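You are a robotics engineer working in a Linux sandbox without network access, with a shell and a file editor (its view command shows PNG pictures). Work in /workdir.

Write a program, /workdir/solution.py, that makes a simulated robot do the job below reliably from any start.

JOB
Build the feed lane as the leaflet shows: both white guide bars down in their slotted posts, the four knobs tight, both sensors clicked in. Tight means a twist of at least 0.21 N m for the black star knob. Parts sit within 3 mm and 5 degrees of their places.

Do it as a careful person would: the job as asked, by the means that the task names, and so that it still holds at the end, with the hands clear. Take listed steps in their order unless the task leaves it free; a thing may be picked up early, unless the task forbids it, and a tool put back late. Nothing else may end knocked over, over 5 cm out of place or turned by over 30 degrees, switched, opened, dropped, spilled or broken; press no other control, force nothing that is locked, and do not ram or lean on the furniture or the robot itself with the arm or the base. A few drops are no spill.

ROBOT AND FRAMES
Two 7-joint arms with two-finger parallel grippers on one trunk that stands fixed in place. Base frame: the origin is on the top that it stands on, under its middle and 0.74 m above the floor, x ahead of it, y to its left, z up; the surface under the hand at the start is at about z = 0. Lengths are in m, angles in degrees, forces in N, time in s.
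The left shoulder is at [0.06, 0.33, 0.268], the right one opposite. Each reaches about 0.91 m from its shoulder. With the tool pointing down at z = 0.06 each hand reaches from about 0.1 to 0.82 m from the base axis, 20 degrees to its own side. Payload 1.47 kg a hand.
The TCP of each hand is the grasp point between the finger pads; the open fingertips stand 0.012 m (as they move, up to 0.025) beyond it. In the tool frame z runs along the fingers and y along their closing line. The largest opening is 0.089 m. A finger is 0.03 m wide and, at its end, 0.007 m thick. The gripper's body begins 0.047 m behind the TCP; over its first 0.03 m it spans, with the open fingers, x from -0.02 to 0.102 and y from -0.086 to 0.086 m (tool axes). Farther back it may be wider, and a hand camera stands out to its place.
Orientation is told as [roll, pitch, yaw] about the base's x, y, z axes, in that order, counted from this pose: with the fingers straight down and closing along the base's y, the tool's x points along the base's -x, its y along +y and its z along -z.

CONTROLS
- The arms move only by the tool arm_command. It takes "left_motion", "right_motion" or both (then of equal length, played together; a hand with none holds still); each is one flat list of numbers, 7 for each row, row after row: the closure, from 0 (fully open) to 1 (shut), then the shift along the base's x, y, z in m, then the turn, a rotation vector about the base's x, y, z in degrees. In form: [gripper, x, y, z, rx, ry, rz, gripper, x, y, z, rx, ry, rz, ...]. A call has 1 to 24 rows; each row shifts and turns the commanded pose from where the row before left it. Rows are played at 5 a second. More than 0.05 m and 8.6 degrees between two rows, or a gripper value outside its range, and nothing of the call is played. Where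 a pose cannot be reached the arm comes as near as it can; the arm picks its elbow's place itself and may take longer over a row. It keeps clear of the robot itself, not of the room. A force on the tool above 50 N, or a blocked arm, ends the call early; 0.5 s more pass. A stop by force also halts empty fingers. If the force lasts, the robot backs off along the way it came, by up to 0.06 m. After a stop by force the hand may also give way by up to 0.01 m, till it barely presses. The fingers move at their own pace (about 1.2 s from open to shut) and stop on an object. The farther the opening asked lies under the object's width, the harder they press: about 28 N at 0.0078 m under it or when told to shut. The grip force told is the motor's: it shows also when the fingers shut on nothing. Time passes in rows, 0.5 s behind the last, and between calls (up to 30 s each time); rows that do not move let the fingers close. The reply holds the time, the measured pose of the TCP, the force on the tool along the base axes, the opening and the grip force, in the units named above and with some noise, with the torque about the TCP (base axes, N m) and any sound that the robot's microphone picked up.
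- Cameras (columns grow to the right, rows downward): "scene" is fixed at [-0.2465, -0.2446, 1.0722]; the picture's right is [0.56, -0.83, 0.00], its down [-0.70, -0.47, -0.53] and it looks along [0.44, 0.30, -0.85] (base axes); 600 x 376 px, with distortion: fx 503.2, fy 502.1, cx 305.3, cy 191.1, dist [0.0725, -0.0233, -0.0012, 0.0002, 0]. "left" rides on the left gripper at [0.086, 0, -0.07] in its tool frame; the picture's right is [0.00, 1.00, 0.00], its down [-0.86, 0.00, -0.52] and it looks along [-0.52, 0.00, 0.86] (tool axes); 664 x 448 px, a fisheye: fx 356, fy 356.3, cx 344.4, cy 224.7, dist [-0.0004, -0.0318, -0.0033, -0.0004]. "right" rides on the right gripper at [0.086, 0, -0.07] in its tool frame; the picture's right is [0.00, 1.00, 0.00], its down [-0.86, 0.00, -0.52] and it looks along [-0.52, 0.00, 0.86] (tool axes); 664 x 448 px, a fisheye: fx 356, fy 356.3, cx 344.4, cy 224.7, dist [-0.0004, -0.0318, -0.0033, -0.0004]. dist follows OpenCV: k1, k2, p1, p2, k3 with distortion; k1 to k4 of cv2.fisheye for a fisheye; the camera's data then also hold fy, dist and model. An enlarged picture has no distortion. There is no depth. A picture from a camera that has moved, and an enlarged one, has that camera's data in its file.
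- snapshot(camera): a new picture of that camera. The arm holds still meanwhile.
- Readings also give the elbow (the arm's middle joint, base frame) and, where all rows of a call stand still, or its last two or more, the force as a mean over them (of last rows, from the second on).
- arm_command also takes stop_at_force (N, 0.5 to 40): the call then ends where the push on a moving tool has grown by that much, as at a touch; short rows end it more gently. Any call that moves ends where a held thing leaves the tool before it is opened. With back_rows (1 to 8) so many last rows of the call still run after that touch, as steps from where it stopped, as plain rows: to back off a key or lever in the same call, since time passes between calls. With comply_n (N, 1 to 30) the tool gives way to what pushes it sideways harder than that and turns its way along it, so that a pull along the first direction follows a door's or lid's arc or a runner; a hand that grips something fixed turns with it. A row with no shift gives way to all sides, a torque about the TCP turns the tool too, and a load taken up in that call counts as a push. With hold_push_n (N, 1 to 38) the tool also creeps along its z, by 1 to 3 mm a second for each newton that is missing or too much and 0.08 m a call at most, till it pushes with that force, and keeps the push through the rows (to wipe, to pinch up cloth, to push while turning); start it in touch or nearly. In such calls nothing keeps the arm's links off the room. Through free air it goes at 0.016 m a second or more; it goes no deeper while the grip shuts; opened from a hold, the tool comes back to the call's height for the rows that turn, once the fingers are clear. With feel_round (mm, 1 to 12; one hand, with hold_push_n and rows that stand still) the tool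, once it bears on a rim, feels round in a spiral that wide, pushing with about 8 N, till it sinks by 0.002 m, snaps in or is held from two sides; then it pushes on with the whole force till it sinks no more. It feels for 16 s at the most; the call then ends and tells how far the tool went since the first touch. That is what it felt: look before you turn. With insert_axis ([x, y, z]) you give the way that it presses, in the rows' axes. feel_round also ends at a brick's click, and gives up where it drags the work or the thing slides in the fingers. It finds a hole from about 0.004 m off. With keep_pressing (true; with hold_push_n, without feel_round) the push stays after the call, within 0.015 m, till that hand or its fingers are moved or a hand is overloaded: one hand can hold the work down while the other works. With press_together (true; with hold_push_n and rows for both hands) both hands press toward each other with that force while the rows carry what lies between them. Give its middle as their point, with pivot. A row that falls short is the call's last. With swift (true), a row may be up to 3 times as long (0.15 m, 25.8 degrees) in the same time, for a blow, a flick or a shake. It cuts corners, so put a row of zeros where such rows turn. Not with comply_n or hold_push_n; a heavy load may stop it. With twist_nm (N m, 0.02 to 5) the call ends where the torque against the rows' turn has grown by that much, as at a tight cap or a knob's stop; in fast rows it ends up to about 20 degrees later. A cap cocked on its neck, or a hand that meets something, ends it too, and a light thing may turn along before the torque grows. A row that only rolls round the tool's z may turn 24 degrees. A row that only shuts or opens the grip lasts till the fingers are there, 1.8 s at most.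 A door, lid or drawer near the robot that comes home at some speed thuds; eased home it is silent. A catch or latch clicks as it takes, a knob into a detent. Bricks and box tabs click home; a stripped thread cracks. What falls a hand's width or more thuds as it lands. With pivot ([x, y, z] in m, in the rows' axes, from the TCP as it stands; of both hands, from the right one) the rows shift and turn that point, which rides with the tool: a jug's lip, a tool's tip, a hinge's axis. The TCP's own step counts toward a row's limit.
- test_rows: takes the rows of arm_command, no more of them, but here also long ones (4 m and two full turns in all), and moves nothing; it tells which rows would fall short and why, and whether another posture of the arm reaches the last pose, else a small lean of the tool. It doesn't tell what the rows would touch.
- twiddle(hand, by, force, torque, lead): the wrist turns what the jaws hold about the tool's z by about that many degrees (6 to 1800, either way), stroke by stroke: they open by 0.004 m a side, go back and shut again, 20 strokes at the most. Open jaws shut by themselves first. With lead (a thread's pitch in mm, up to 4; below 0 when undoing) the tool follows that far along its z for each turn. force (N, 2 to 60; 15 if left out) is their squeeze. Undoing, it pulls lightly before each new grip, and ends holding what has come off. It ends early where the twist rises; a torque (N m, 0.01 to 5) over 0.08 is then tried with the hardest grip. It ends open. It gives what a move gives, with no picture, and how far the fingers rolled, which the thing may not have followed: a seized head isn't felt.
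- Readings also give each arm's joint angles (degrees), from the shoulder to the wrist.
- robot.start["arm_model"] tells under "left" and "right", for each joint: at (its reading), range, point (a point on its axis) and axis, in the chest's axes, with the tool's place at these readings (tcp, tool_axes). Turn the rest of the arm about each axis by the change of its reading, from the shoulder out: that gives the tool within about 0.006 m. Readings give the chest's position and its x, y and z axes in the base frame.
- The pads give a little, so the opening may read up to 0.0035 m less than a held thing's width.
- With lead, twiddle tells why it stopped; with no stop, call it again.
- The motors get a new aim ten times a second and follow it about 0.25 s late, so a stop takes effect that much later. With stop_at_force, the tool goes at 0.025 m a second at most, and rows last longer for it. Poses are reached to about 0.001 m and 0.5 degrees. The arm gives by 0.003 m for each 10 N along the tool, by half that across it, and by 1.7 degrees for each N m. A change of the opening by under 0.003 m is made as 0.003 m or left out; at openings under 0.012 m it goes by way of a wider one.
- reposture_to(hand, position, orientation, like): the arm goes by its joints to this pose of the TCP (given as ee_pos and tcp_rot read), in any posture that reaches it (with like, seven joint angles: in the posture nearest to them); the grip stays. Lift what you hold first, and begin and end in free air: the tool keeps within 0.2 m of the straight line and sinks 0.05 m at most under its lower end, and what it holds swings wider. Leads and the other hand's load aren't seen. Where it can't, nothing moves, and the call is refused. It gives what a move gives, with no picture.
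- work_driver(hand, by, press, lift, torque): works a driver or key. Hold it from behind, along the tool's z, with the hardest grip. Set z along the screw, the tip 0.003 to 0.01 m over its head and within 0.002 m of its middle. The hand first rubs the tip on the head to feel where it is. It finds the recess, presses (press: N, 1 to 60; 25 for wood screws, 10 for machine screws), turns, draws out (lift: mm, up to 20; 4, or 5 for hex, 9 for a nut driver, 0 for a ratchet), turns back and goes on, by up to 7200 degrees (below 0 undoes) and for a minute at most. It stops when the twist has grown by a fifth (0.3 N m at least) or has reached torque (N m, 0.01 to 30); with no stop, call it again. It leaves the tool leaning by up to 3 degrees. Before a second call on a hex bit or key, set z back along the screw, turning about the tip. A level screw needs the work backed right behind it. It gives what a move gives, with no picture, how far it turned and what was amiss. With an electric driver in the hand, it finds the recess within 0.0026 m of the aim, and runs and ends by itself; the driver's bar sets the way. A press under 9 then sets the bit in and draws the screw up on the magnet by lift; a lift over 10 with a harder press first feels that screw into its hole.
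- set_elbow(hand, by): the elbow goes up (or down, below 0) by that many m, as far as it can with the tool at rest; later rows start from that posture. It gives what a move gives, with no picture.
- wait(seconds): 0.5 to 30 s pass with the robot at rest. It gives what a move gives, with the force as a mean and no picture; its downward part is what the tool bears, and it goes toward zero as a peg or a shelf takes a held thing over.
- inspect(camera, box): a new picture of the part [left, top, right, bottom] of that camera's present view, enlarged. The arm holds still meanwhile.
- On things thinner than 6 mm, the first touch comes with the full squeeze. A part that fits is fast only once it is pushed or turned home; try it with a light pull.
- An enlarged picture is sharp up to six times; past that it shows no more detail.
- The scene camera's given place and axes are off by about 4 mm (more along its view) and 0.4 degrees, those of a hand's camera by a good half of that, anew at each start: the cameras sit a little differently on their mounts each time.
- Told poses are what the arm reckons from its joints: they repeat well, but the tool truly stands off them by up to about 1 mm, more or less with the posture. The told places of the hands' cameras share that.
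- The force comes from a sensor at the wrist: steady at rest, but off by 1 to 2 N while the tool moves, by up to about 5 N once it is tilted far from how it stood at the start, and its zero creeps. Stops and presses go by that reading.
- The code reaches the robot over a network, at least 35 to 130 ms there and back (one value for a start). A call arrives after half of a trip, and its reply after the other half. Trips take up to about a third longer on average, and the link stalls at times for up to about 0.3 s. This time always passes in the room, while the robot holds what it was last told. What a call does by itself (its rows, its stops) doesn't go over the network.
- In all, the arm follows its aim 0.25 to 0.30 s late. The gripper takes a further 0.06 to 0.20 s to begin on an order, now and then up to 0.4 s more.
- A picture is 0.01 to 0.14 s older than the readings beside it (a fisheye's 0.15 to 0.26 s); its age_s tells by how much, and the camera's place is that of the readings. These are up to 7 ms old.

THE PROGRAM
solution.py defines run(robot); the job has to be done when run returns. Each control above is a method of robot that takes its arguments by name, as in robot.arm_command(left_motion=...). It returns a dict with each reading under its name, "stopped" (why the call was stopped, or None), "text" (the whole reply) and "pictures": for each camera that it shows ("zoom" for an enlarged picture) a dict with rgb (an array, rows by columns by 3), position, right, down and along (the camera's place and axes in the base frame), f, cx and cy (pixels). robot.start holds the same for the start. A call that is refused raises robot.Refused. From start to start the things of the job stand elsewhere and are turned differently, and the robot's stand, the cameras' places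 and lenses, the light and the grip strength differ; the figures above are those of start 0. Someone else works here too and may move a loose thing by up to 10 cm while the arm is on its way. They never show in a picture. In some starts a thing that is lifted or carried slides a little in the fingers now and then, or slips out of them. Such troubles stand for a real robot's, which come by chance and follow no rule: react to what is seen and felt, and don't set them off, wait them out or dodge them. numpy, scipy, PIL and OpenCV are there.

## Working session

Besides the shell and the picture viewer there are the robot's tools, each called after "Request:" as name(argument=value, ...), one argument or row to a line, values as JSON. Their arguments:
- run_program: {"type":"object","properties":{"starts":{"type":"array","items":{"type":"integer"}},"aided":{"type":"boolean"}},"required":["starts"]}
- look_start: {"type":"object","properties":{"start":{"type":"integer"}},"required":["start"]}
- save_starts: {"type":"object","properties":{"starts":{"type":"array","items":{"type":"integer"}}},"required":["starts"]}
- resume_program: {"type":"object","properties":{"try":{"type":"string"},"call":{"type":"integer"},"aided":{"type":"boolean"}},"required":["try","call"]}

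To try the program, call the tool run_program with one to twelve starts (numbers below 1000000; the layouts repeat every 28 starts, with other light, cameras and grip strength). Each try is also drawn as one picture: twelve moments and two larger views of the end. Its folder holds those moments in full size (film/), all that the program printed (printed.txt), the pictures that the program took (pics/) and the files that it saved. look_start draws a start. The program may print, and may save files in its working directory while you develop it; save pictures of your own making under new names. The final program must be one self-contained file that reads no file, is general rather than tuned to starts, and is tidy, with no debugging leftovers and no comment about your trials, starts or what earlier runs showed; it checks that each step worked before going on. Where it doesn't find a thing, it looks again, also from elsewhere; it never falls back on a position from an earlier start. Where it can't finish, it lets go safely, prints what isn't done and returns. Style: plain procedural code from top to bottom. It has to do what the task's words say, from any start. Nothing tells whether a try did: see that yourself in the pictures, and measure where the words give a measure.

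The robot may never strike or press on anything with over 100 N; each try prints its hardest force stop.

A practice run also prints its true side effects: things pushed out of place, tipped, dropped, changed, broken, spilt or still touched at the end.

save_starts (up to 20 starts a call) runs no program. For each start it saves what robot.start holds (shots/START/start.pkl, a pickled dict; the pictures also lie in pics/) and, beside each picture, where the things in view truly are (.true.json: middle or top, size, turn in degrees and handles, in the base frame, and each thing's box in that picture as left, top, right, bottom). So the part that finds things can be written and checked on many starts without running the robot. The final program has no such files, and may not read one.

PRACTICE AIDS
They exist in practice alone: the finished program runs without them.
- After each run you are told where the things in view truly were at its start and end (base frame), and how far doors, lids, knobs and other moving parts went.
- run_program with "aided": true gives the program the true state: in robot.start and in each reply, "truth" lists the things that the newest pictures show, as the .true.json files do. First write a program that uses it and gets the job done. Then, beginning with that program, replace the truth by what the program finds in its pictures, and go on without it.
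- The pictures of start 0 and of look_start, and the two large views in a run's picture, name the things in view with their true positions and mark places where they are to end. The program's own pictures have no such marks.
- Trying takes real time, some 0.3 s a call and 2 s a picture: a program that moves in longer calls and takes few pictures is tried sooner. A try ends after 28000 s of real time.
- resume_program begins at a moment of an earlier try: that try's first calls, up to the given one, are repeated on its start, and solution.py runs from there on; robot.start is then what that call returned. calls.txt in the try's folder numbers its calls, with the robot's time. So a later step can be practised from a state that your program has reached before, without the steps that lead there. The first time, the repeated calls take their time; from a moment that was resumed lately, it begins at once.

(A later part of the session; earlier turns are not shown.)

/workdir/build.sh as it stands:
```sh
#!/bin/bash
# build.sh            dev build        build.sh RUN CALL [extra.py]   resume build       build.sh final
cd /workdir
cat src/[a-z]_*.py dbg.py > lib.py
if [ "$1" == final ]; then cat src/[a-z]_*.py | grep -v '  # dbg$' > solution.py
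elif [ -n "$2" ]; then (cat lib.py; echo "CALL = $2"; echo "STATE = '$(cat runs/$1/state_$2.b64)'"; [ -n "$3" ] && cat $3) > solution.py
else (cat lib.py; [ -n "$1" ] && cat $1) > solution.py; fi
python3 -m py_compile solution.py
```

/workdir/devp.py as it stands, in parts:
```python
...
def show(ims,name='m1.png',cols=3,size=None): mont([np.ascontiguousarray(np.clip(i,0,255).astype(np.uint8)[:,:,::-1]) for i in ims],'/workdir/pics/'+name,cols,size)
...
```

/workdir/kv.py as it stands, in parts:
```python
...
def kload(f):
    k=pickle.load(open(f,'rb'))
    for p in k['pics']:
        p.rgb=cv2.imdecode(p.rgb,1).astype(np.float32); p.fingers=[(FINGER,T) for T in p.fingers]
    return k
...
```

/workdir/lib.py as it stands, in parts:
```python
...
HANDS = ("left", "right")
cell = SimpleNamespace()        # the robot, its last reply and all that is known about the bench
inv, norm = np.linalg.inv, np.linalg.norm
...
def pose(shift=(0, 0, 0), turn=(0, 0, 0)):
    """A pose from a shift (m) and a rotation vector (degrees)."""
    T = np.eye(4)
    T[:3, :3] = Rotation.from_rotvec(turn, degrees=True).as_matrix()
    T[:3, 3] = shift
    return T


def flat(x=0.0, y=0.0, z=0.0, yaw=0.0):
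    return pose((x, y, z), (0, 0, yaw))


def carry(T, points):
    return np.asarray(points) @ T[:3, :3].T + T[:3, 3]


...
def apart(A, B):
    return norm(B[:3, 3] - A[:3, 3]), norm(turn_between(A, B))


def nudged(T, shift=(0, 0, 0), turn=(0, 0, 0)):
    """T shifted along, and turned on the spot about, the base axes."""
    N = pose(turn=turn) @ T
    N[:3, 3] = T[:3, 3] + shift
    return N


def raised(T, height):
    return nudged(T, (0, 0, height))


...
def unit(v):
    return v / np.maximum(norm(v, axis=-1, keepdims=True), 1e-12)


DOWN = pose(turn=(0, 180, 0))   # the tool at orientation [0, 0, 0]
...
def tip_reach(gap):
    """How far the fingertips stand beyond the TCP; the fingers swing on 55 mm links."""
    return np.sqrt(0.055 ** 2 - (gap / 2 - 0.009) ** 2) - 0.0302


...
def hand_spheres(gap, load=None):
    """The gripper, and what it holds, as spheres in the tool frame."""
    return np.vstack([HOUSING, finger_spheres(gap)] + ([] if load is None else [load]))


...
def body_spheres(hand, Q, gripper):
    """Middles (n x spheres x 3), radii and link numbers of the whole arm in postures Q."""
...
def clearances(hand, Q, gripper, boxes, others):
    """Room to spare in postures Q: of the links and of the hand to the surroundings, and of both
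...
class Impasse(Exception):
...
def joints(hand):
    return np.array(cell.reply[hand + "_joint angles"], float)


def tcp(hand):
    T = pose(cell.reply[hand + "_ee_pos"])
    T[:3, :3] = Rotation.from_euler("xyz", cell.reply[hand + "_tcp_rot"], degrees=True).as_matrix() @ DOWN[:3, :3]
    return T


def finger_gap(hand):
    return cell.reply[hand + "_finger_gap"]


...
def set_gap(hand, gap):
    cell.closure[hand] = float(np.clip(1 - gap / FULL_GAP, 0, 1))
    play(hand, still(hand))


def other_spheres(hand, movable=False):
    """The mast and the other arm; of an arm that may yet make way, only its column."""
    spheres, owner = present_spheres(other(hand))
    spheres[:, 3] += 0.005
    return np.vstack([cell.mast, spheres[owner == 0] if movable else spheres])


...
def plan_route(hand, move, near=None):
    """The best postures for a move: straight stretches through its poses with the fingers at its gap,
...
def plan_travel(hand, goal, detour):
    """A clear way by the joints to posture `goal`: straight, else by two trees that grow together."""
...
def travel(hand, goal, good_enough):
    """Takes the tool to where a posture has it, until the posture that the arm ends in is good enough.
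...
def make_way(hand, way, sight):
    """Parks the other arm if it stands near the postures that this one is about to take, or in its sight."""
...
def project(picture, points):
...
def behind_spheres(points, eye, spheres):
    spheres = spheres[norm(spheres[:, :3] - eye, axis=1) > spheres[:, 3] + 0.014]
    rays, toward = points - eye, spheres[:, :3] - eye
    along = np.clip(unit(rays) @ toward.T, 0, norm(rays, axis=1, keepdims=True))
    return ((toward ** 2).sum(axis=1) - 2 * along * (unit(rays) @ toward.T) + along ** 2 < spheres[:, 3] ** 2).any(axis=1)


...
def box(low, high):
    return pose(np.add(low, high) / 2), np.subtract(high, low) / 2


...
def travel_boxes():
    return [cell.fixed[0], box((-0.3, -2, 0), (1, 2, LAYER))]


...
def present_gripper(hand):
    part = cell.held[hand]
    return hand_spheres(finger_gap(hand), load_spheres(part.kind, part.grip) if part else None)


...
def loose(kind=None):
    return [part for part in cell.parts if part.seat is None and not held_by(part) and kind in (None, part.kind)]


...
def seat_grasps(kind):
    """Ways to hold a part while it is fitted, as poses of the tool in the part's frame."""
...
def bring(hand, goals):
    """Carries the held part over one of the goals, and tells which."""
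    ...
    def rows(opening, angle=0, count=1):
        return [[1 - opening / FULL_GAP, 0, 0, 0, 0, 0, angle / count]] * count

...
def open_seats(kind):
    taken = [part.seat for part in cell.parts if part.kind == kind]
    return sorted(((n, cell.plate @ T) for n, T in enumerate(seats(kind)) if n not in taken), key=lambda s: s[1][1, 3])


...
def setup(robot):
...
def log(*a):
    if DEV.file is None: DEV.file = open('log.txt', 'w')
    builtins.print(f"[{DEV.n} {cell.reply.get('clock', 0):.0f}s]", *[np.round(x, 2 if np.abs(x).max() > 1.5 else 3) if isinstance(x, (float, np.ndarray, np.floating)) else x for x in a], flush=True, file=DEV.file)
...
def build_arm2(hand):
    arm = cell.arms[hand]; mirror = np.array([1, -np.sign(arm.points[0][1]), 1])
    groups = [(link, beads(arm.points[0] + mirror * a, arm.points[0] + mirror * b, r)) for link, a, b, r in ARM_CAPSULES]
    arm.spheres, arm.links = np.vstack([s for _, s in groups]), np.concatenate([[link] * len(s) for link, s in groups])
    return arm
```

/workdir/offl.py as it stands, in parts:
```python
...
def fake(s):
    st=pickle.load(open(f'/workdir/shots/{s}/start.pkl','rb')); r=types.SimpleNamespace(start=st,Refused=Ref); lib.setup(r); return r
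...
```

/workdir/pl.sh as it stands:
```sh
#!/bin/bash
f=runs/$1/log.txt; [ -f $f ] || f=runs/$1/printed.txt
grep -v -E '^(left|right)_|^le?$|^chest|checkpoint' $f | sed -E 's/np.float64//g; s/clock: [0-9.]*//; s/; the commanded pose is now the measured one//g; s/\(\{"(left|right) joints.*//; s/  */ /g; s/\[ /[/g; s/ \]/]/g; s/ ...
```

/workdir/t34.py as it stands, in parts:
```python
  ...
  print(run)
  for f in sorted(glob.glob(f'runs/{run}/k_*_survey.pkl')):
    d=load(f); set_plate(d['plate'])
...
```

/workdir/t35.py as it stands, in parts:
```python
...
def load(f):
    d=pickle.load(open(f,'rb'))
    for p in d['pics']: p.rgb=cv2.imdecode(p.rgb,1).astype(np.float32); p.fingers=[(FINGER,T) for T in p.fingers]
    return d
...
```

```bash
cd /workdir; cat kv.py | head -20; python3 kv.py 021_start12 122 124; ls runs/021_start12/film | head -20
```

```text
from devp import *
import glob, sys
def kload(f):
    k=pickle.load(open(f,'rb'))
    for p in k['pics']:
        p.rgb=cv2.imdecode(p.rgb,1).astype(np.float32); p.fingers=[(FINGER,T) for T in p.fingers]
    return k
def kthings(k,skip=None): return [(PLATE,k['plate'])]+[(SHAPES[p['kind']],p['pose']) for p in k['parts'] if not (skip and p['held'])]
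def kview(run,n,which=-1,scale=1,gain=1.3):
    fs=sorted(glob.glob(f'runs/{run}/k_{n:04d}_*.pkl')); ks=[kload(f) for f in fs]; p=ks[0]['pics'][which]
    things=[(SHAPES[q['kind']],q['pose']) for q in ks[-1]['parts'] if norm(q['pose'][:3,3]-ks[0]['T'][:3,3])>0.02 or len(ks)>1 and not q['held']]
    im=cv2.resize(np.clip(p.rgb*gain,0,255).astype(np.uint8),None,fx=scale,fy=scale,interpolation=cv2.INTER_CUBIC)
    for k in ks:
        th=things+[(SHAPES[j['kind']],j['T']) for j in ks if j is not k]
        pts,_=visible_edges(p,SHAPES[k['kind']],k['T'],th)
        for u,v in (project(p,carry(k['T'],pts))+0.5)*scale-0.5: cv2.circle(im,(int(round(u*16)),int(round(v*16))),10,(0,255,255) if k['kind']=='plate' else (255,0,255),-1,cv2.LINE_AA,4)
    cv2.putText(im,f'{run} {n} {ks[0]["tag"]}',(5,20),0,0.6,(255,255,0),1)
    return im
if __name__=='__main__':
    fake(0); ims=[]
[(448, 664, 3), (664, 664, 3)]
00_0s.png
01_53s.png
02_104s.png
03_168s.png
04_262s.png
05_408s.png
06_562s.png
07_732s.png
08_936s.png
09_1206s.png
10_1545s.png
11_1860s.png
```

View /workdir/pics/m1.png

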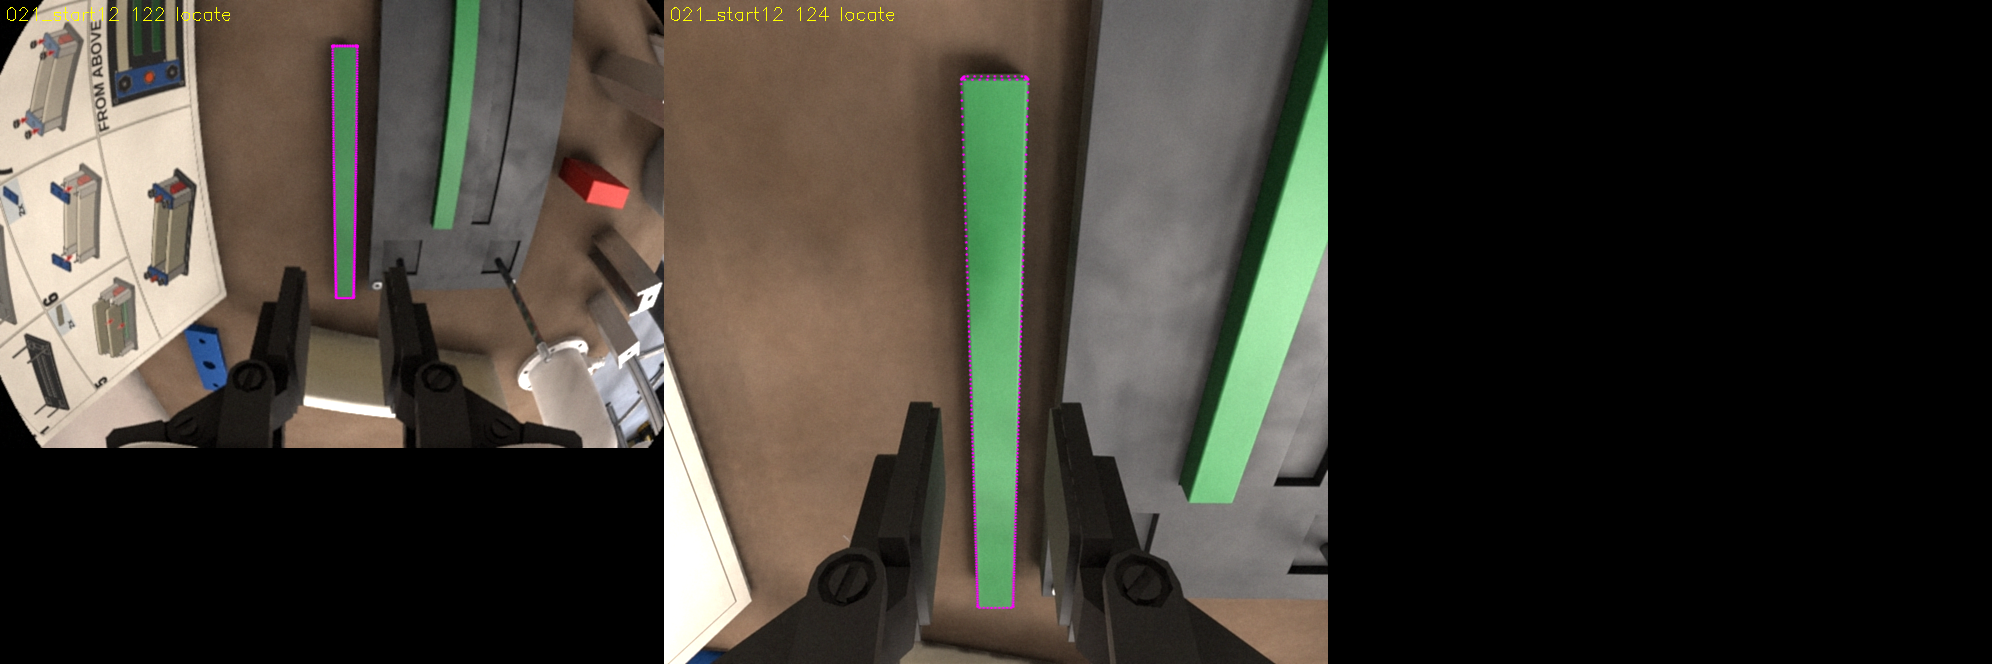

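```bash
cd /workdir; for s in 13 1 15; do echo == $s; W=140 ./pl.sh 021_start$s | sed -n '/plan strip/,/plan block/p' | grep -v -E '\] new |mount|base|pressed 5' | sed -E 's/^\[([0-9]+) [0-9]+s\]/\1/' | grep -v -E 'SHORT|<' | head -52 | grep -v locate; done; cat runs/021_start*/log.txt | grep 'seat strip' | sed -E 's/.*seat strip//; s/  */ /g' | cut -c1-60
```

```text
== 13
81 plan strip right [.458 -.158 .008] 0 .025 .175
93 grip 18.1 [.076 .665 -.792] [.48 -.03 .12]
101 in hand [-1.168 -.075 .078] [.005 -.249 .055] [.534 .513] [.51 .651 .316]
103 sank 3.82 [.1 0 -.1]
104 at [.42 .69 2.62]
105 pressed 10 {'feel_round': 4} [.88 .06 7.16] {'l went since the first touch': [-.0009, -.0045, -.0012]}
105 at [-.18 -3.71 1.32]
115 seat strip [.49 1.06 2.31] [-1.201 -1.258 .082] .675 [.124 .196 .232]
115 plan strip right [.394 -.11 .008] 1 .053 .0
125 grip 18.1 [.323 .206 -.064] [.47 .33 .16]
133 in hand [1.96 -.05 -.28] [.003 -.793 .047] [.555 .563] [.515 .672 .287]
135 sank 4.05 [.3 .3 .9]
136 at [.64 -.49 3.95]
137 pressed 10 {'feel_round': 4} stopped in row 2 (right hand): it sank and bears again, or is held fro [.34 .54 7.05] {'l went since
137 at [-1.46 1.51 .75]
146 seat strip [-.109 .232 .344] [-.021 -1.401 .021] .696 [.122 .167 .21]
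146 plan block right [.536 .154 .027] 0 .033 2.65
== 1
144 plan strip right [.399 -.148 .008] 0 .064 .223
156 grip 18.0 [-.56 .268 .122] [.03 -.83 -.25]
164 in hand [-.595 -.435 .169] [.036 .241 .097] [.638 .629] [.469 .68 .661]
166 sank 2.97 [-.5 -.9 -.9]
167 at [.82 .51 1.87]
176 seat strip [.6 1.77 2.4] [1.21 -1.64 .06] .726 [.115 .146 .202]
176 plan strip right [.476 -.058 .008] 1 .007 .819
187 grip 18.0 [-.292 .164 -.391] [-.58 -.88 -.41]
195 in hand [-.165 -.212 .897] [.01 .127 .208] [.619 .599] [.548 .572 .743]
197 sank -1.8 [-.8 -.3 .5]
198 at [.49 .57 -1.9]
207 seat strip [.43 .023 -.099] [-.17 -1.97 -.07] .672 [.12 .157 .207]
207 relay bridge left [.386 .205 .006] [.445 -.105 .006] .0 1.72
217 Trouble: the fingers met something on the way to the bridge.
221 relay post left [.484 .337 .052] [.445 -.105 .052] .038 2.57
231 grip 33.9 [.313 -.057 -.319] [.03 -.08 .54]
238 in hand [-.156 -.204 -.036] [.348 .292 .109] [.362 .361] [.559 .245 .657]
241 in hand [.056 -.185 -.011] [-.261 -.081 .076] [.333 .319] [.539 .211 .624]
243 set down [-.588 .213 -.051]
246 relay bar right [.424 -.393 .049] [.16 -.06 .049] .358 1.485
256 grip 22.0 [.288 .487 -.361] [-.62 -1.31 .02]
263 in hand [-0 -.076 .6] [-.005 -.519 .069] [.918 .917] [1 .926 .928]
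266 in hand [-0 -.288 .025] [-.018 .009 .142] [.833 .832] [1 .895 .896]
268 set down [-.764 -.906 -.234]
271 relay post right [.319 -.332 .068] [.445 -.015 .052] .0 1.52
276 Trouble: the post is not where it was seen.
278 relay block left [.435 .276 .027] [.445 -.015 .027] .002 2.01
288 grip 22.0 [.146 -.247 .677] [.34 .23 .12]
294 in hand [-.916 -.22 .276] [.228 .855 -.075] [.559 .567] [.552 .585 .549]
297 in hand [-.589 .195 .025] [.162 -.049 -.048] [.628 .629] [.624 .655 .692]
299 set down [.527 -.636 .574]
302 plan block right [.445 -.015 .027] 0 .0 2.02
== 15
111 plan strip right [.449 -.272 .008] 1 .05 1.089
123 grip 18.0 [-.184 -.245 -.3] [.08 .3 .09]
126 Trouble: stopped in row 5 (right hand): the held thing left the tool.
146 plan strip right [.401 -.224 .008] 1 .019 1.091
154 Trouble: the fingers met something on the way to the strip.
191 plan strip right [.433 -.262 .008] 1 .045 1.87
203 grip 16.1 [.006 -.255 -.251] [.35 .27 .31]
211 in hand [-.86 -.41 10.14] [.035 .121 .213] [.414 .553] [.592 .584 .66]
213 sank -4.25 [.2 .3 .2]
214 at [.47 .18 -4.95]
223 seat strip [-.38 -1.27 4.64] [-1.481 -1.318 -.109] .508 [.116 .166 .263]
223 Trouble: the strip does not sit right.
225 plan strip right [.305 -.252 .024] 1 1.98 2.27
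236 grip 16.1 [-.588 -.024 -.307] [.12 .39 .42]
244 in hand [3.52 -.49 12.25] [.04 -4.02 .12] [.412 .663] [.684 .642 .838]
246 sank -8.45 [.3 .2 .8]
247 at [.48 .09 -8.45]
256 seat strip [-.01 .46 4.63] [-1.167 .051 .069] .427 [.133 .241 .306]
256 Trouble: the strip does not sit right.
258 plan strip right [.306 -.25 .024] 1 1.168 2.08
268 grip 16.1 [-.444 -.213 .652] [.23 .46 .49]
276 in hand [2.58 -.6 14.31] [.05 -2.14 .19] [.431 .554] [.657 .58 .483]
278 sank -7.25 [.1 0 .5]
279 at [.88 .12 -7.45]
288 seat strip [-.308 -1.269 .361] [-1.418 -.049 .077] .527 [.149 .2 .315]
288 plan strip left [.401 -.223 .008] 0 .02 .0
302 grip 18.0 [-.344 -.049 -.11] [.23 0 -.19]
310 in hand [-.547 -.535 -.288] [.054 .179 .042] [.636 .638] [.455 .68 .697]
312 sank -.145 [0 .5 .1]
313 at [-.323 -.039 -.245]
320 STRAYED left [71 -.9 9.8 60.1 8 40.4 157.3] [103.2 -50.06 24.35 50.08 10.23 50.89 164.35] [38.5 -37.3 -54.7 48.5 141.7 95 154.9] 
320 again left [160 25 0 50 0 60 159.3] [38.5 -37.3 -54.7 48.5 141.7 95 154.9] .8 79.1
333 seat strip [.168 .63 .016] [-.04 -1.9 .25] .71 [.109 .198 .161]
333 plan block right [.254 .101 .027] 0 .021 1.339
 [0.6 1.77 2.4 ] [ 1.21 -1.64 0.06] 0.726 [0.115 0.146 0.202
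 [ 0.43 0.023 -0.099] [-0.17 -1.97 -0.07] 0.672 [0.12 0.157 
 [ 0.709 -0.17 -0.146] [-0.155 -1.421 0.054] 0.699 [0.123 0.
 [ 0.476 -0.341 -0.383] [-0.244 -0.078 0.013] 0.678 [0.138 0
 [0.49 1.06 2.31] [-1.201 -1.258 0.082] 0.675 [0.124 0.196 0
 [-0.109 0.232 0.344] [-0.021 -1.401 0.021] 0.696 [0.122 0.1
 [-0.006 -0.73 -0.094] [-0.014 -0.9 0.068] 0.747 [0.122 0.16
 [ 0.394 0.169 -0.134] [ 0.056 -1.209 -0.212] 0.705 [0.12 0.
 [-0.38 -1.27 4.64] [-1.481 -1.318 -0.109] 0.508 [0.116 0.16
 [-0.01 0.46 4.63] [-1.167 0.051 0.069] 0.427 [0.133 0.241 0
 [-0.308 -1.269 0.361] [-1.418 -0.049 0.077] 0.527 [0.149 0.
 [0.168 0.63 0.016] [-0.04 -1.9 0.25] 0.71 [0.109 0.198 0.16
 [ 0.379 -0.093 -0.236] [-0.17 -1.66 0.02] 0.697 [0.123 0.20
 [ 0.395 -0.088 -0.009] [ 0.05 -1.59 0.09] 0.625 [0.122 0.17
 [-0.347 0.557 -0.035] [-0.014 -1.332 0.025] 0.77 [0.118 0.1
 [ 0.639 0.415 -0.047] [ 0.02 -1.51 0.04] 0.777 [0.12 0.156 
 [ 0.29 0.25 -1.68] [-0.733 0.047 -0.089] 0.829 [0.14 0.185 
 [ 0.487 -0.258 -0.108] [-0.14 -1.82 -0.01] 0.659 [0.121 0.1
 [ 0.387 -0.272 0.009] [ 0.1 -1.64 -0.02] 0.739 [0.11 0.185 
 [ 0.04 0.033 -0.302] [ 0.1 -1.83 0.25] 0.668 [0.111 0.184 0
 [ 0.314 -0.562 0.106] [ 0.008 -1.486 0.092] 0.672 [0.116 0.
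 [ 0.629 -0.661 -0.045] [ 0.01 -1.52 -0.03] 0.746 [0.119 0.1
 [ 0.555 0.298 -0.019] [ 0.06 -1.69 0.04] 0.742 [0.119 0.156
 [-0.007 0.149 0.052] [ 0.04 -1.71 0.02] 0.733 [0.12 0.16 0.
```

```bash
cd /workdir; for d in runs/021_start*; do r=$(basename $d); W=110 ./pl.sh $r | grep -v -E 'SHORT|Trouble|locate|base' | awk -v r=$r '/\] (plan|relay) /{p=$3" "$4} /\] grip /{g=$1 $2} /held thing left/{print r, p, g, $1 $2, $3, $7,$8; n=1; next} n&&/heard/{printf "  thud"} n&&/\] new /{print "   ",$0; n=0}'; done; grep -h -i -E "knob.*0.014" -o runs/021_start1/*.txt | head -2; ls runs/021_start14 | grep -v -E '^k_|^state' 
```

```text
021_start1 plan bridge [582880s] [584880s] <arm_command row 4
    [591 890s] new bridge [.388 .206 .006] .932 .865
021_start1 plan knob [8081514s] [8101516s] <arm_command row 7
  thud021_start14 relay knob [6981511s] [7001513s] <arm_command row 10
  thud021_start15 plan strip [123170s] [126171s] <arm_command row 5
    [177 232s] new strip [.433 -.262 .008] .903 .62
021_start15 plan block [344437s] [347438s] <arm_command row 9
  thud    [358 457s] new block [.255 .103 .027] .888 .771
021_start15 plan knob [8751738s] [8771739s] <arm_command row 5
021_start19 plan bridge [506847s] [509849s] <arm_command row 4
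    [516 859s] new bridge [.419 -.172 .006] .906 .836
knob [0.777 0.299 0.889] [-0.014
calls.pkl
calls.txt
film
film.png
log.txt
pics
printed.txt
solution.py
```

```bash
cd /workdir; cat > t37.py <<'E'
from kv import *
fake(0)
ims=[]
for run,P,n0 in (('021_start1',(0.175,0.217,0.014),810),('021_start14',(0.035,-0.057,0.014),700),('021_start15',(0.309,0.019,0.014),700)):
    best=[]
    for f in sorted(glob.glob(f'runs/{run}/k_*_survey.pkl')):
        n=int(f[-15:-11])
        if n<n0 or len(best)>45: continue
        k=kload(f); p=k['pics'][0]; u=project(p,P)
        if 40<u[0]<620 and 40<u[1]<400 and not behind_spheres(np.array([P]),p.pose[:3,3],p.spheres).any(): best.append((norm(p.pose[:3,3]-P),n,p,u))
    best.sort(key=lambda b:b[0])
    for d,n,p,u in (best[0],best[2],best[5]):
        im=cv2.resize(cv2.getRectSubPix(p.rgb,(64,64),tuple(map(float,u))),None,fx=4,fy=4,interpolation=cv2.INTER_CUBIC)*1.6
        cv2.putText(im,f'{run[4:]} {n} {d:.2f}',(3,14),0,.5,(255,255,0),1); ims.append(im)
show(ims,cols=5)
E
python3 t37.py
```

```text
(no output)
```

View /workdir/pics/m1.png

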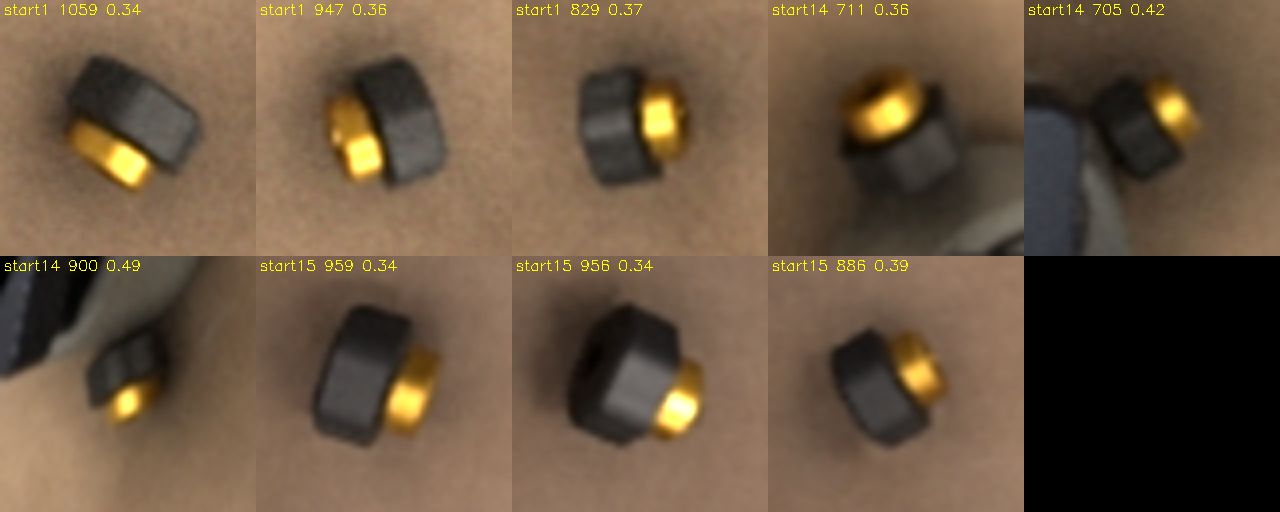

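```bash
cd /workdir; grep -E 'TEST' runs/021_start13/log.txt | sed -E 's/  */ /g' | cut -c1-420 | awk 'NR==1||NR==4||NR==9'; W=130 ./pl.sh 021_start13 | grep -E '\] (ahead|push|relay|Trouble: [^t])' | head -24;  echo; W=130 ./pl.sh 021_start7 | grep -E '\] (ahead|push|relay|Trouble|sure)' | head -22; grep -E 'TEST' runs/021_start7/log.txt | sed -E 's/  */ /g' | cut -c1-420 | awk 'NR==1||NR==4'
```

```text
[206 366s] TEST [ 63.6 58.9 -136.3 152.4 31.6 119.7 -8.3] [ 0.186 -0.361 0.03 ] right hand would fall short: row 4 (row 4: the arm would meet the robot's body; short by 0.02 m and 0.0 degrees; another posture of the arm reaches the last pose)
[222 478s] TEST [ 11.5 -82.7 -57.6 156.2 -17.1 100. 87.2] [ 0.186 -0.361 0.03 ] right hand would fall short: row 4 (row 4: the arm would meet the robot's body; short by 0.02 m and 0.0 degrees; another posture of the arm reaches the last pose)
[382 924s] TEST [134.1 -50.1 -52.7 145.6 -27.8 112.9 107.3] [ 0.159 -0.234 0.024] right hand would fall short: row 4 (row 4: the arm would meet the robot's body; short by 0.009 m and 0.0 degrees; another posture of the arm reaches the last pose)
[175 262s] ahead sensor [.172 -.318 .013]
[175 262s] relay bar right [.281 -.395 .049] [.445 -.135 .049] .392 2.88
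[200 328s] ahead sensor [.172 -.318 .013]
[200 328s] push sensor right [.172 -.318 .013] [-.009 .033 .] 40.0 9.54
[208 369s] ahead sensor [.172 -.318 .013]
[208 369s] push sensor right [.172 -.318 .013] [-.009 .033 .] 40.0 10.01
[215 409s] ahead sensor [.172 -.318 .013]
[215 409s] push sensor right [.172 -.318 .013] [-.009 .033 .] 40.0 9.97
[219 443s] ahead sensor [.172 -.318 .013]
[219 443s] push sensor right [.172 -.318 .013] [-.009 .033 .] 40.0 10.78
[224 481s] ahead sensor [.172 -.318 .013]
[224 481s] push sensor right [.172 -.318 .013] [-.009 .033 .] 40.0 10.33
[228 515s] ahead sensor [.172 -.318 .013]
[228 515s] push sensor right [.172 -.318 .013] [-.009 .033 .] 40.0 10.16
[233 553s] ahead sensor [.172 -.318 .013]
[233 553s] push sensor right [.172 -.318 .013] [-.009 .033 .] 40.0 10.1
[357 815s] ahead sensor [.172 -.318 .013]
[357 815s] push sensor right [.172 -.318 .013] [-.027 .047 .] 55.0 2.2
[363 840s] pushed False [-26.33 45.67 -.66] [.6 -.3 -.5]
[373 851s] ahead sensor [.153 -.282 .013]
[373 851s] push sensor right [.153 -.282 .013] [-0 -.084 .] 40.0 6.89
[380 893s] ahead sensor [.153 -.282 .013]
[380 893s] push sensor right [.153 -.282 .013] [-0 -.084 .] 40.0 6.77
[384 927s] ahead sensor [.153 -.282 .013]

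[72 105s] sure [.041 -.443 .013] [-.394 .919 -.001] 1.059 .572
[78 115s] sure [.188 -.406 .013] [.093 -.996 -.001] 1.132 .422
[167 222s] ahead sensor [.188 -.406 .013]
[167 222s] push sensor right [.188 -.406 .013] [-.027 .047 .] 55.0 1.153
[174 265s] pushed False [-26.8 46.11 -.32] [.1 0 -.2]
[185 278s] sure [.19 -.392 .013] [.029 -1 .] 1.07 .504
[185 278s] ahead sensor [.19 -.392 .013]
[185 278s] relay sensor right [.19 -.392 .013] [.445 -.145 .013] .0 16.05
[191 316s] Trouble: there is no room round the sensor.
[193 319s] ahead sensor [.192 -.391 .013]
[193 319s] push sensor right [.192 -.391 .013] [-.014 .052 .] 40.0 4.74
[202 367s] pushed False [-13.34 51.46 .04] [.2 -.4 -.5]
[212 379s] sure [.188 -.348 .013] [-.227 -.974 -.001] 1.155 .307
[212 379s] ahead sensor [.188 -.348 .013]
[212 379s] push sensor left [.188 -.348 .013] [-.009 -.033 .] 40.0 7.31
[219 424s] Trouble: the arm cannot make the planned move.
[221 427s] ahead sensor [.188 -.348 .013]
[221 427s] push sensor right [.188 -.348 .013] [-.009 -.033 .] 40.0 6.97
[227 466s] Trouble: the arm cannot make the planned move.
[229 470s] ahead sensor [.188 -.348 .013]
[229 470s] push sensor right [.188 -.348 .013] [-.017 .029 .] 55.0 6.82
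[232 506s] Trouble: the arm cannot make the planned move.
[219 424s] TEST [112.1 10.4 -33.3 122.8 53.8 14.1 -57.8] [ 0.188 -0.287 0.03 ] left hand would fall short: row 4 (row 4: the arm would meet the robot's body; short by 0.008 m and 0.0 degrees; another posture of the arm reaches the last pose)
[240 549s] TEST [108.5 9.8 -29.4 123.2 52.9 13.3 -57.2] [ 0.188 -0.287 0.03 ] left hand would fall short: row 4 (row 4: the arm would meet the robot's body; short by 0.008 m and 0.0 degrees; another posture of the arm reaches the last pose)
```

```bash
cd /workdir; W=200 ./pl.sh 021_start17 | awk -F'[[ ]' '$2>=195' | grep -v -E 'locate' | head -36
```

```text
[198 296s] sank -.419 [.1 -.1 -2.1]
[199 298s] pressed 5 [-1.1 -.33 2.13] 
[199 298s] at [.446 1.043 -.519]
[204 302s] base [-.113 .39 -.561] [.05 .094 -.004] .612 [.049 .112 .251]
[204 302s] seat post [.267 .98 -.863] [.4 -.043 .068] .597 [.055 .159 .349]
[204 302s] plan post left [.048 -.184 .052] 0 .005 2.5
[208 313s] again left [87.24 9.22 4.32 108.41 -.78 62.41 -41.39] [82.4 9.3 9.5 108.4 -1.7 62.5 -40.7] .001 .152
[209 314s] again left [87.24 9.22 4.32 108.41 -.78 62.41 -41.39] [82.3 9.2 9.4 108.5 -1.6 62.4 -40.7] .001 .204
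[213 320s] again left [87.24 9.22 4.32 108.41 -.78 62.41 -41.39] [87.4 9.3 4.3 108.4 -.8 62.2 -41.4] .002 .182
[217 326s] again left [87.24 9.22 4.32 108.41 -.78 62.41 -41.39] [84.9 9.2 6.6 108.3 -1.1 62.5 -41.2] .001 .152
[219 329s] again left [87.24 9.22 4.32 108.41 -.78 62.41 -41.39] [85.1 9.5 6.9 108.5 -1.6 62.2 -40.6] .002 .283
[219 329s] Trouble: the arm did not take the planned posture.
[221 333s] plan post left [.048 -.184 .052] 0 .005 2.5
[237 357s] grip 33.9 [-.131 -.119 .056] [.51 .3 .56]
[239 361s] Trouble: no clear way for the arm.
[240 368s] Trouble: no clear way for the arm.
[241 375s] Trouble: no clear way for the arm.
[242 383s] Trouble: no clear way for the arm.
[243 390s] Trouble: no clear way for the arm.
[243 390s] Stopped: the hands could not be made free.
[244 396s] pressed 3 [.42 .06 -2.5] 
[250 410s] REFUSED right [125.6 -14.3 29.3 80 -30.8 79.8 114.9] [100.24 -52 51.64 108.95 -63.35 101.18 105.86] [87.8 -39.7 -1.4 45.1 4.3 44.8 135.6]
[250 410s] again right [-.92 -30.26 -.66 111.42 -.34 98.83 -44.94] [125.6 -14.3 29.3 80 -30.8 79.8 114.9] .766 49.93
[258 421s] Not fitted: 3 of 4 posts, 2 of 2 bars, 2 of 2 bridges, 4 of 4 knobs, 2 of 2 sensors.
[258 421s] end 674 s real 82 s cpu
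```

```bash
cd /workdir; cat > rs.py <<'E'
from kv import *
import zlib,base64,re
def restore(run,n,hold=None):
    s=int(run.split('start')[1]); fake(s%28 if s%28<14 else 0)
    cs=sorted(int(re.findall(r'state_(\d+)',f)[0]) for f in glob.glob(f'runs/{run}/state_*.b64')); c=max(x for x in cs if x<=n)
    st=pickle.loads(zlib.decompress(base64.b64decode(open(f'runs/{run}/state_{c}.b64').read()))); lens=cell.lens; vars(cell).update(st)
    cell.arms={h:build_arm2(h) for h in HANDS}
    C={c[0]:c for c in pickle.load(open(f'runs/{run}/calls.pkl','rb'))}
    while 'left_ee_pos' not in C[n][3]: n-=1
    cell.reply=C[n][3]; cell.aim={h:tcp(h) for h in HANDS}
    if hold:
        h,kind=hold; p=min(loose(kind),key=lambda p:norm(p.pose[:2,3]-tcp(h)[:2,3])); cell.held[h]=p
        p.grasp=min(seat_grasps(kind),key=lambda g:apart(p.pose@g.tool,tcp(h))[1]); p.grip=inv(p.grasp.tool)
    return C
E
cat > t38.py <<'E'
from rs import *
C=restore('021_start17',239,('left','post'))
for h in HANDS: print(h,joints(h),tcp(h)[:3,3],tcp(h)[:3,0])
g=present_gripper('left')
print(np.array(clearances('left',joints('left')[None],g,travel_boxes(),other_spheres('left'))).T)
m,r,o=body_spheres('left',joints('left')[None],g); O=other_spheres('left')
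D=norm(m[0][:,None]-O[:,:3],axis=2)-r[:,None]-O[:,3]; D[o==0]=9
for i in np.argsort(D.min(1))[:4]: print(o[i],m[0][i],r[i],O[D[i].argmin()],D[i].min())
seat=open_seats('post')[0][1]
lib.go_to=lambda route: globals().__setitem__('R',route); lib.check_hold=lambda h:None
bring('left',[seat]); print(R.way[0],R.cost,np.array(clearances('left',R.way[:1],g,travel_boxes(),other_spheres('left'))).T)
for k in range(3):
  t0=time.time()
  try: print(np.round(plan_travel('left',R.way[0],False)))
  except Trouble as e: print(e)
  print(time.time()-t0)
print([ (c[1],c[2].get('hand')) for n,c in C.items() if 220<n<245])
E
OMP_NUM_THREADS=1 python3 t38.py
```

```text
left [ 82.6   6.8   9.3  99.   -1.4  74.1 137.4] [ 0.049 -0.184  0.289] [ 0.706  0.708 -0.   ]
right [159.5  24.6   0.9  50.8  -0.7  59.5 125.7] [-0.607 -0.087  0.554] [ 0.663  0.627 -0.41 ]
[[0.06  0.029 0.025]]
7 [ 0.022 -0.211  0.393] 0.025 [ 0.007 -0.31   0.392  0.051] 0.02472925102940334
6 [ 0.048 -0.183  0.511] 0.041 [-0.074 -0.201  0.512  0.047] 0.035550099115583975
6 [ 0.048 -0.183  0.526] 0.04 [-0.074 -0.201  0.512  0.047] 0.03721798936778166
6 [ 0.048 -0.183  0.499] 0.04 [-0.074 -0.201  0.512  0.047] 0.03728608113967001
[ 68.754  -1.377  -0.274 108.491  -0.008  72.898 -21.571] 0.0 [[0.06  0.03  0.163]]
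[[ 69.  -1.  -0. 108.  -0.  73. -22.]]
0.007244110107421875
[[ 69.  -1.  -0. 108.  -0.  73. -22.]]
0.007146596908569336
[[ 69.  -1.  -0. 108.  -0.  73. -22.]]
0.0069425106048583984
[('arm_command', None), ('reposture_to', 'right'), ('reposture_to', 'right'), ('reposture_to', 'right'), ('reposture_to', 'right'), ('reposture_to', 'left'), ('reposture_to', 'left'), ('reposture_to', 'left'), ('test_rows', None), ('arm_command', None), ('snapshot', None), ('arm_command', None), ('inspect', None), ('arm_command', None), ('arm_command', None), ('arm_command', None), ('arm_command', None), ('arm_command', None), ('arm_command', None), ('arm_command', None), ('arm_command', None), ('arm_command', None), ('arm_command', None), ('arm_command', None)]
```

```bash
cd /workdir; cat > t39.py <<'E'
from rs import *
seen=set()
for run in sorted(glob.glob('runs/02[01]_start*')+glob.glob('runs/018_start*')):
    run=run[5:]; C={c[0]:c for c in pickle.load(open(f'runs/{run}/calls.pkl','rb'))}
    for l in open(f'runs/{run}/log.txt'):
        if '] TEST' not in l: continue
        n=int(l[1:].split()[0]); m=re.search(r'row (\d+): (.*?); short by ([0-9.]+) m',l)
        if not m: print(l[:200]); continue
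        restore(run,n); k=C[n][2]; h='left' if 'left_motion' in k else 'right'; rows=np.reshape(k[h+'_motion'],(-1,7)); T=tcp(h); r=int(m[1])
        for row in rows[:r-1]: T=nudged(T,row[1:4],row[4:])
        d=rows[r-1][1:4]; T=nudged(T,d-unit(d)*float(m[3]),rows[r-1][4:])
        key=tuple(T[:3,3].round(3))
        if key in seen: continue
        seen.add(key)
        g=hand_spheres(finger_gap(h)); P=carry(T,g[:,:3]); ax=cell.arms['right' if T[1,3]<0 else 'left'].points[0]
        rad=norm(P[:,:2]-ax[:2],axis=1)-g[:,3]; o=np.argsort(rad)
        low=np.where(P[:,2]-g[:,3]<0.02)[0]; i=low[rad[low].argmin()] if len(low) else o[0]
        print(run[4:],n,h[0],m[2][10:],T[:3,3],'z',T[:3,2].round(1),'| nearest',g[o[0]].round(3),'h',P[o[0],2].round(3),rad[o[0]].round(3),'| low',P[i,2].round(3),rad[i].round(3))
E
OMP_NUM_THREADS=1 python3 t39.py | sed -E 's/  */ /g; s/0\././g'
```

```text
start2 468 r uld meet the robot's body [ .182 -.366 .165] z [-. . -1.] | nearest [ . -.043 -.038 .016] h .203 .072 | low .203 .072
start28 588 l uld meet the robot's body [.183 .366 .166] z [-. . -1.] | nearest [-.038 . -.105 .025] h .271 .068 | low .271 .068
start28 593 l uld meet the robot's body [.182 .366 .166] z [ . . -1.] | nearest [ . -.043 -.059 .016] h .225 .073 | low .225 .073
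start28 682 l uld meet the robot's body [.183 .366 .171] z [ . . -1.] | nearest [ . .045 -.06 .016] h .23 .069 | low .23 .069
start28 783 l uld meet the robot's body [.182 .366 .171] z [ . . -1.] | nearest [ . .045 -.06 .016] h .23 .069 | low .23 .069
start31 589 l uld meet the robot's body [.184 .366 .165] z [-. . -1.] | nearest [-.038 . -.105 .025] h .27 .069 | low .27 .069
start31 706 l uld meet the robot's body [.183 .366 .173] z [ . . -1.] | nearest [-.038 . -.105 .025] h .278 .068 | low .278 .068
start31 795 l uld meet the robot's body [.184 .366 .173] z [ . . -1.] | nearest [-.038 . -.105 .025] h .278 .068 | low .278 .068
start37 913 r uld meet the robot's body [ .022 -.227 .033] z [ .7 -.2 -.7] | nearest [-.012 -.023 .02 .004] h .027 .074 | low .022 .077
start37 918 r uld meet the robot's body [ .023 -.226 .033] z [ .7 -.2 -.7] | nearest [.012 .023 .02 .004] h .027 .075 | low .021 .078
start37 923 r uld meet the robot's body [ .022 -.226 .033] z [ .7 -.2 -.7] | nearest [-.012 -.023 .02 .004] h .027 .075 | low .021 .078
start13 206 r uld meet the robot's body [ .184 -.351 .03 ] z [ . .6 -.8] | nearest [ . .033 -.067 .023] h .081 .087 | low .026 .111
start13 213 r uld meet the robot's body [ .183 -.351 .03 ] z [ . .6 -.8] | nearest [ . -.033 -.067 .023] h .081 .087 | low .026 .111
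start13 378 r uld meet the robot's body [ .159 -.304 .024] z [-. -.6 -.8] | nearest [-.011 .005 .014 .005] h .016 .084 | low .016 .084
start7 219 l uld meet the robot's body [ .183 -.309 .03 ] z [-. -.6 -.8] | nearest [ . .033 -.067 .023] h .081 .088 | low .026 .11
start7 232 r uld meet the robot's body [ .174 -.388 .028] z [ .4 .7 -.6] | nearest [ . -.033 -.067 .023] h .066 .083 | low .026 .108
start7 240 l uld meet the robot's body [ .183 -.309 .031] z [-. -.6 -.8] | nearest [ . .033 -.067 .023] h .082 .088 | low .027 .11
start7 248 r uld meet the robot's body [ .182 -.308 .029] z [-. -.6 -.8] | nearest [ . .033 -.067 .023] h .081 .088 | low .026 .11
start7 408 r uld meet the robot's body [ .175 -.388 .029] z [ .4 .7 -.6] | nearest [ . -.033 -.067 .023] h .067 .083 | low .027 .109
```

```bash
cd /workdir; cat > e13.py <<'E'
import re
def real_run(robot):
    setup(robot); cell.fixed=[box((0.6,-2,0),(0.7,2,0.3))]; cell.wall_y=-0.9
    ax=cell.arms['right'].points[0]*(1,1,0)
    for h in HANDS: set_gap(h,0)
    for az in (-60,-30,-15,0,15,30,60,90):
        out=flat(yaw=az)[:3,0]; routes=[]
        for h in HANDS:
            for tilt in (75,):
                T=pose(ax+0.13*out+(0,0,0.30))@flat(yaw=az)@pose(turn=(0,tilt,0))@DOWN@flat(yaw=180*(h=='right'))@pose((0,0,-tip_reach(0)))
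                for roll in (0,180):
                    Tr=T@flat(yaw=roll)
                    if Tr[2,0]<0: continue
                    r=plan_route(h,SimpleNamespace(poses=[Tr,raised(Tr,-0.22)],tool=Tr,gap=0,boxes=[]))
                    if r: routes.append(r)
        if not routes: log(az,'none'); continue
        r=min(routes,key=lambda r:r.cost); h=r.hand
        try: make_way(h,r.way,np.zeros((0,4))); travel(h,r.way[0],lambda:True)
        except Trouble as e: log(az,e); continue
        res=[]
        for z in (0.0,0.015,0.03,0.045,0.06,0.075,0.09,0.105,0.12,0.14,0.17):
            tips=carry(tcp(h),(0,0,tip_reach(0))); rows=[[1,*(ax+0.13*out+(0,0,z)-tips),0,0,0],[1,*(-0.1*out),0,0,0]]
            v=cell.robot.test_rows(**{h+'_motion':np.ravel(rows).tolist()})['text']
            m=re.search(r'row (\d+): (.*?); short by ([0-9.]+) m',v)
            res.append(f"{round(30+1000*float(m[3]))}{'' if m[1]=='2' and 'body' in m[2] else '?'}" if m else '-')
        log(az,h,round(r.cost,1),' '.join(res))
E
./build.sh e13.py
```

```text
(no output)
```

Request:
run_program(
  starts=[0],
  aided=true,
)

```text
start 0: the program ran to its end; ended at 21 s after 23 calls; force stops 0; side effects: none; picture: runs/022_start0/film.png
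truly, at the start (base frame, m): green slide strip middle [0.367, 0.18, 0.008], turned -90.0 degrees; white guide bar middle [0.233, 0.433, 0.05], turned 2.0 degrees; blue bridge middle [0.428, 0.612, 0.006], turned 104.0 degrees; green slide strip middle [0.417, 0.207, 0.008], turned -85.0 degrees; white guide bar middle [0.269, -0.054, 0.05], turned -8.0 degrees; blue bridge middle [0.494, -0.204, 0.006], turned 174.0 degrees; slotted post middle [0.112, 0.492, 0.052], turned -124.0 degrees; slotted post middle [0.395, 0.532, 0.052], turned -27.0 degrees; slotted post middle [0.264, -0.287, 0.052], turned -108.0 degrees; slotted post middle [0.123, 0.104, 0.052], turned -118.0 degrees; red stop block middle [0.293, 0.515, 0.028], turned 156.0 degrees; orange sensor middle [0.098, -0.124, 0.013], turned -19.0 degrees; orange sensor middle [0.37, -0.177, 0.013], turned -68.0 degrees; black star knob middle [0.015, 0.475, 0.012], turned 2.0 degrees; black star knob middle [0.216, 0.593, 0.012], turned -120.0 degrees; black star knob middle [0.093, 0.027, 0.012], turned 155.0 degrees
truly, at the end (base frame, m): green slide strip middle [0.367, 0.18, 0.008], turned -90.0 degrees; white guide bar middle [0.233, 0.433, 0.05], turned 2.0 degrees; blue bridge middle [0.428, 0.612, 0.006], turned 104.0 degrees; green slide strip middle [0.417, 0.207, 0.008], turned -85.0 degrees; white guide bar middle [0.269, -0.054, 0.05], turned -8.0 degrees; blue bridge middle [0.494, -0.204, 0.006], turned 174.0 degrees; slotted post middle [0.112, 0.492, 0.052], turned -124.0 degrees; slotted post middle [0.395, 0.532, 0.052], turned -27.0 degrees; slotted post middle [0.264, -0.287, 0.052], turned -108.0 degrees; slotted post middle [0.123, 0.104, 0.052], turned -118.0 degrees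; red stop block middle [0.293, 0.515, 0.028], turned 156.0 degrees; orange sensor middle [0.098, -0.124, 0.013], turned -19.0 degrees; orange sensor middle [0.37, -0.177, 0.013], turned -68.0 degrees; black star knob middle [0.015, 0.475, 0.012], turned 2.0 degrees; black star knob middle [0.216, 0.593, 0.012], turned -120.0 degrees; black star knob middle [0.093, 0.027, 0.012], turned 155.0 degrees
0 said; 23 calls;  []
```

```bash
cd /workdir; ./pl.sh 022_start0
```

```text
[3 4s] <reposture_to stopped: stopped (right hand): the arm was blocked (forearm on something outside)>
[3 6s] -60 stopped (right hand): the arm was blocked (forearm on something outside)
[4 6s] <reposture_to stopped: stopped (right hand): the arm was blocked (forearm on something outside)>
[4 7s] -30 stopped (right hand): the arm was blocked (forearm on something outside)
[5 7s] <reposture_to stopped: stopped (right hand): the arm was blocked (forearm on something outside)>
[5 8s] -15 stopped (right hand): the arm was blocked (forearm on something outside)
[6 8s] <reposture_to stopped: stopped (right hand): the arm was blocked (forearm on something outside)>
[6 9s] 0 stopped (right hand): the arm was blocked (forearm on something outside)
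[7 9s] <reposture_to stopped: stopped (right hand): the arm was blocked (forearm on something outside)>
[7 10s] 15 stopped (right hand): the arm was blocked (forearm on something outside)
[22 18s] 30 left .0 - 75 86 86 86 86 82 78 74 74 71?
[23 18s] <reposture_to stopped: stopped (right hand): the arm was blocked (forearm on something outside)>
[23 21s] 60 stopped (right hand): the arm was blocked (forearm on something outside)
[23 21s] 90 none
[23 21s] end 29 s real 1 s cpu
```

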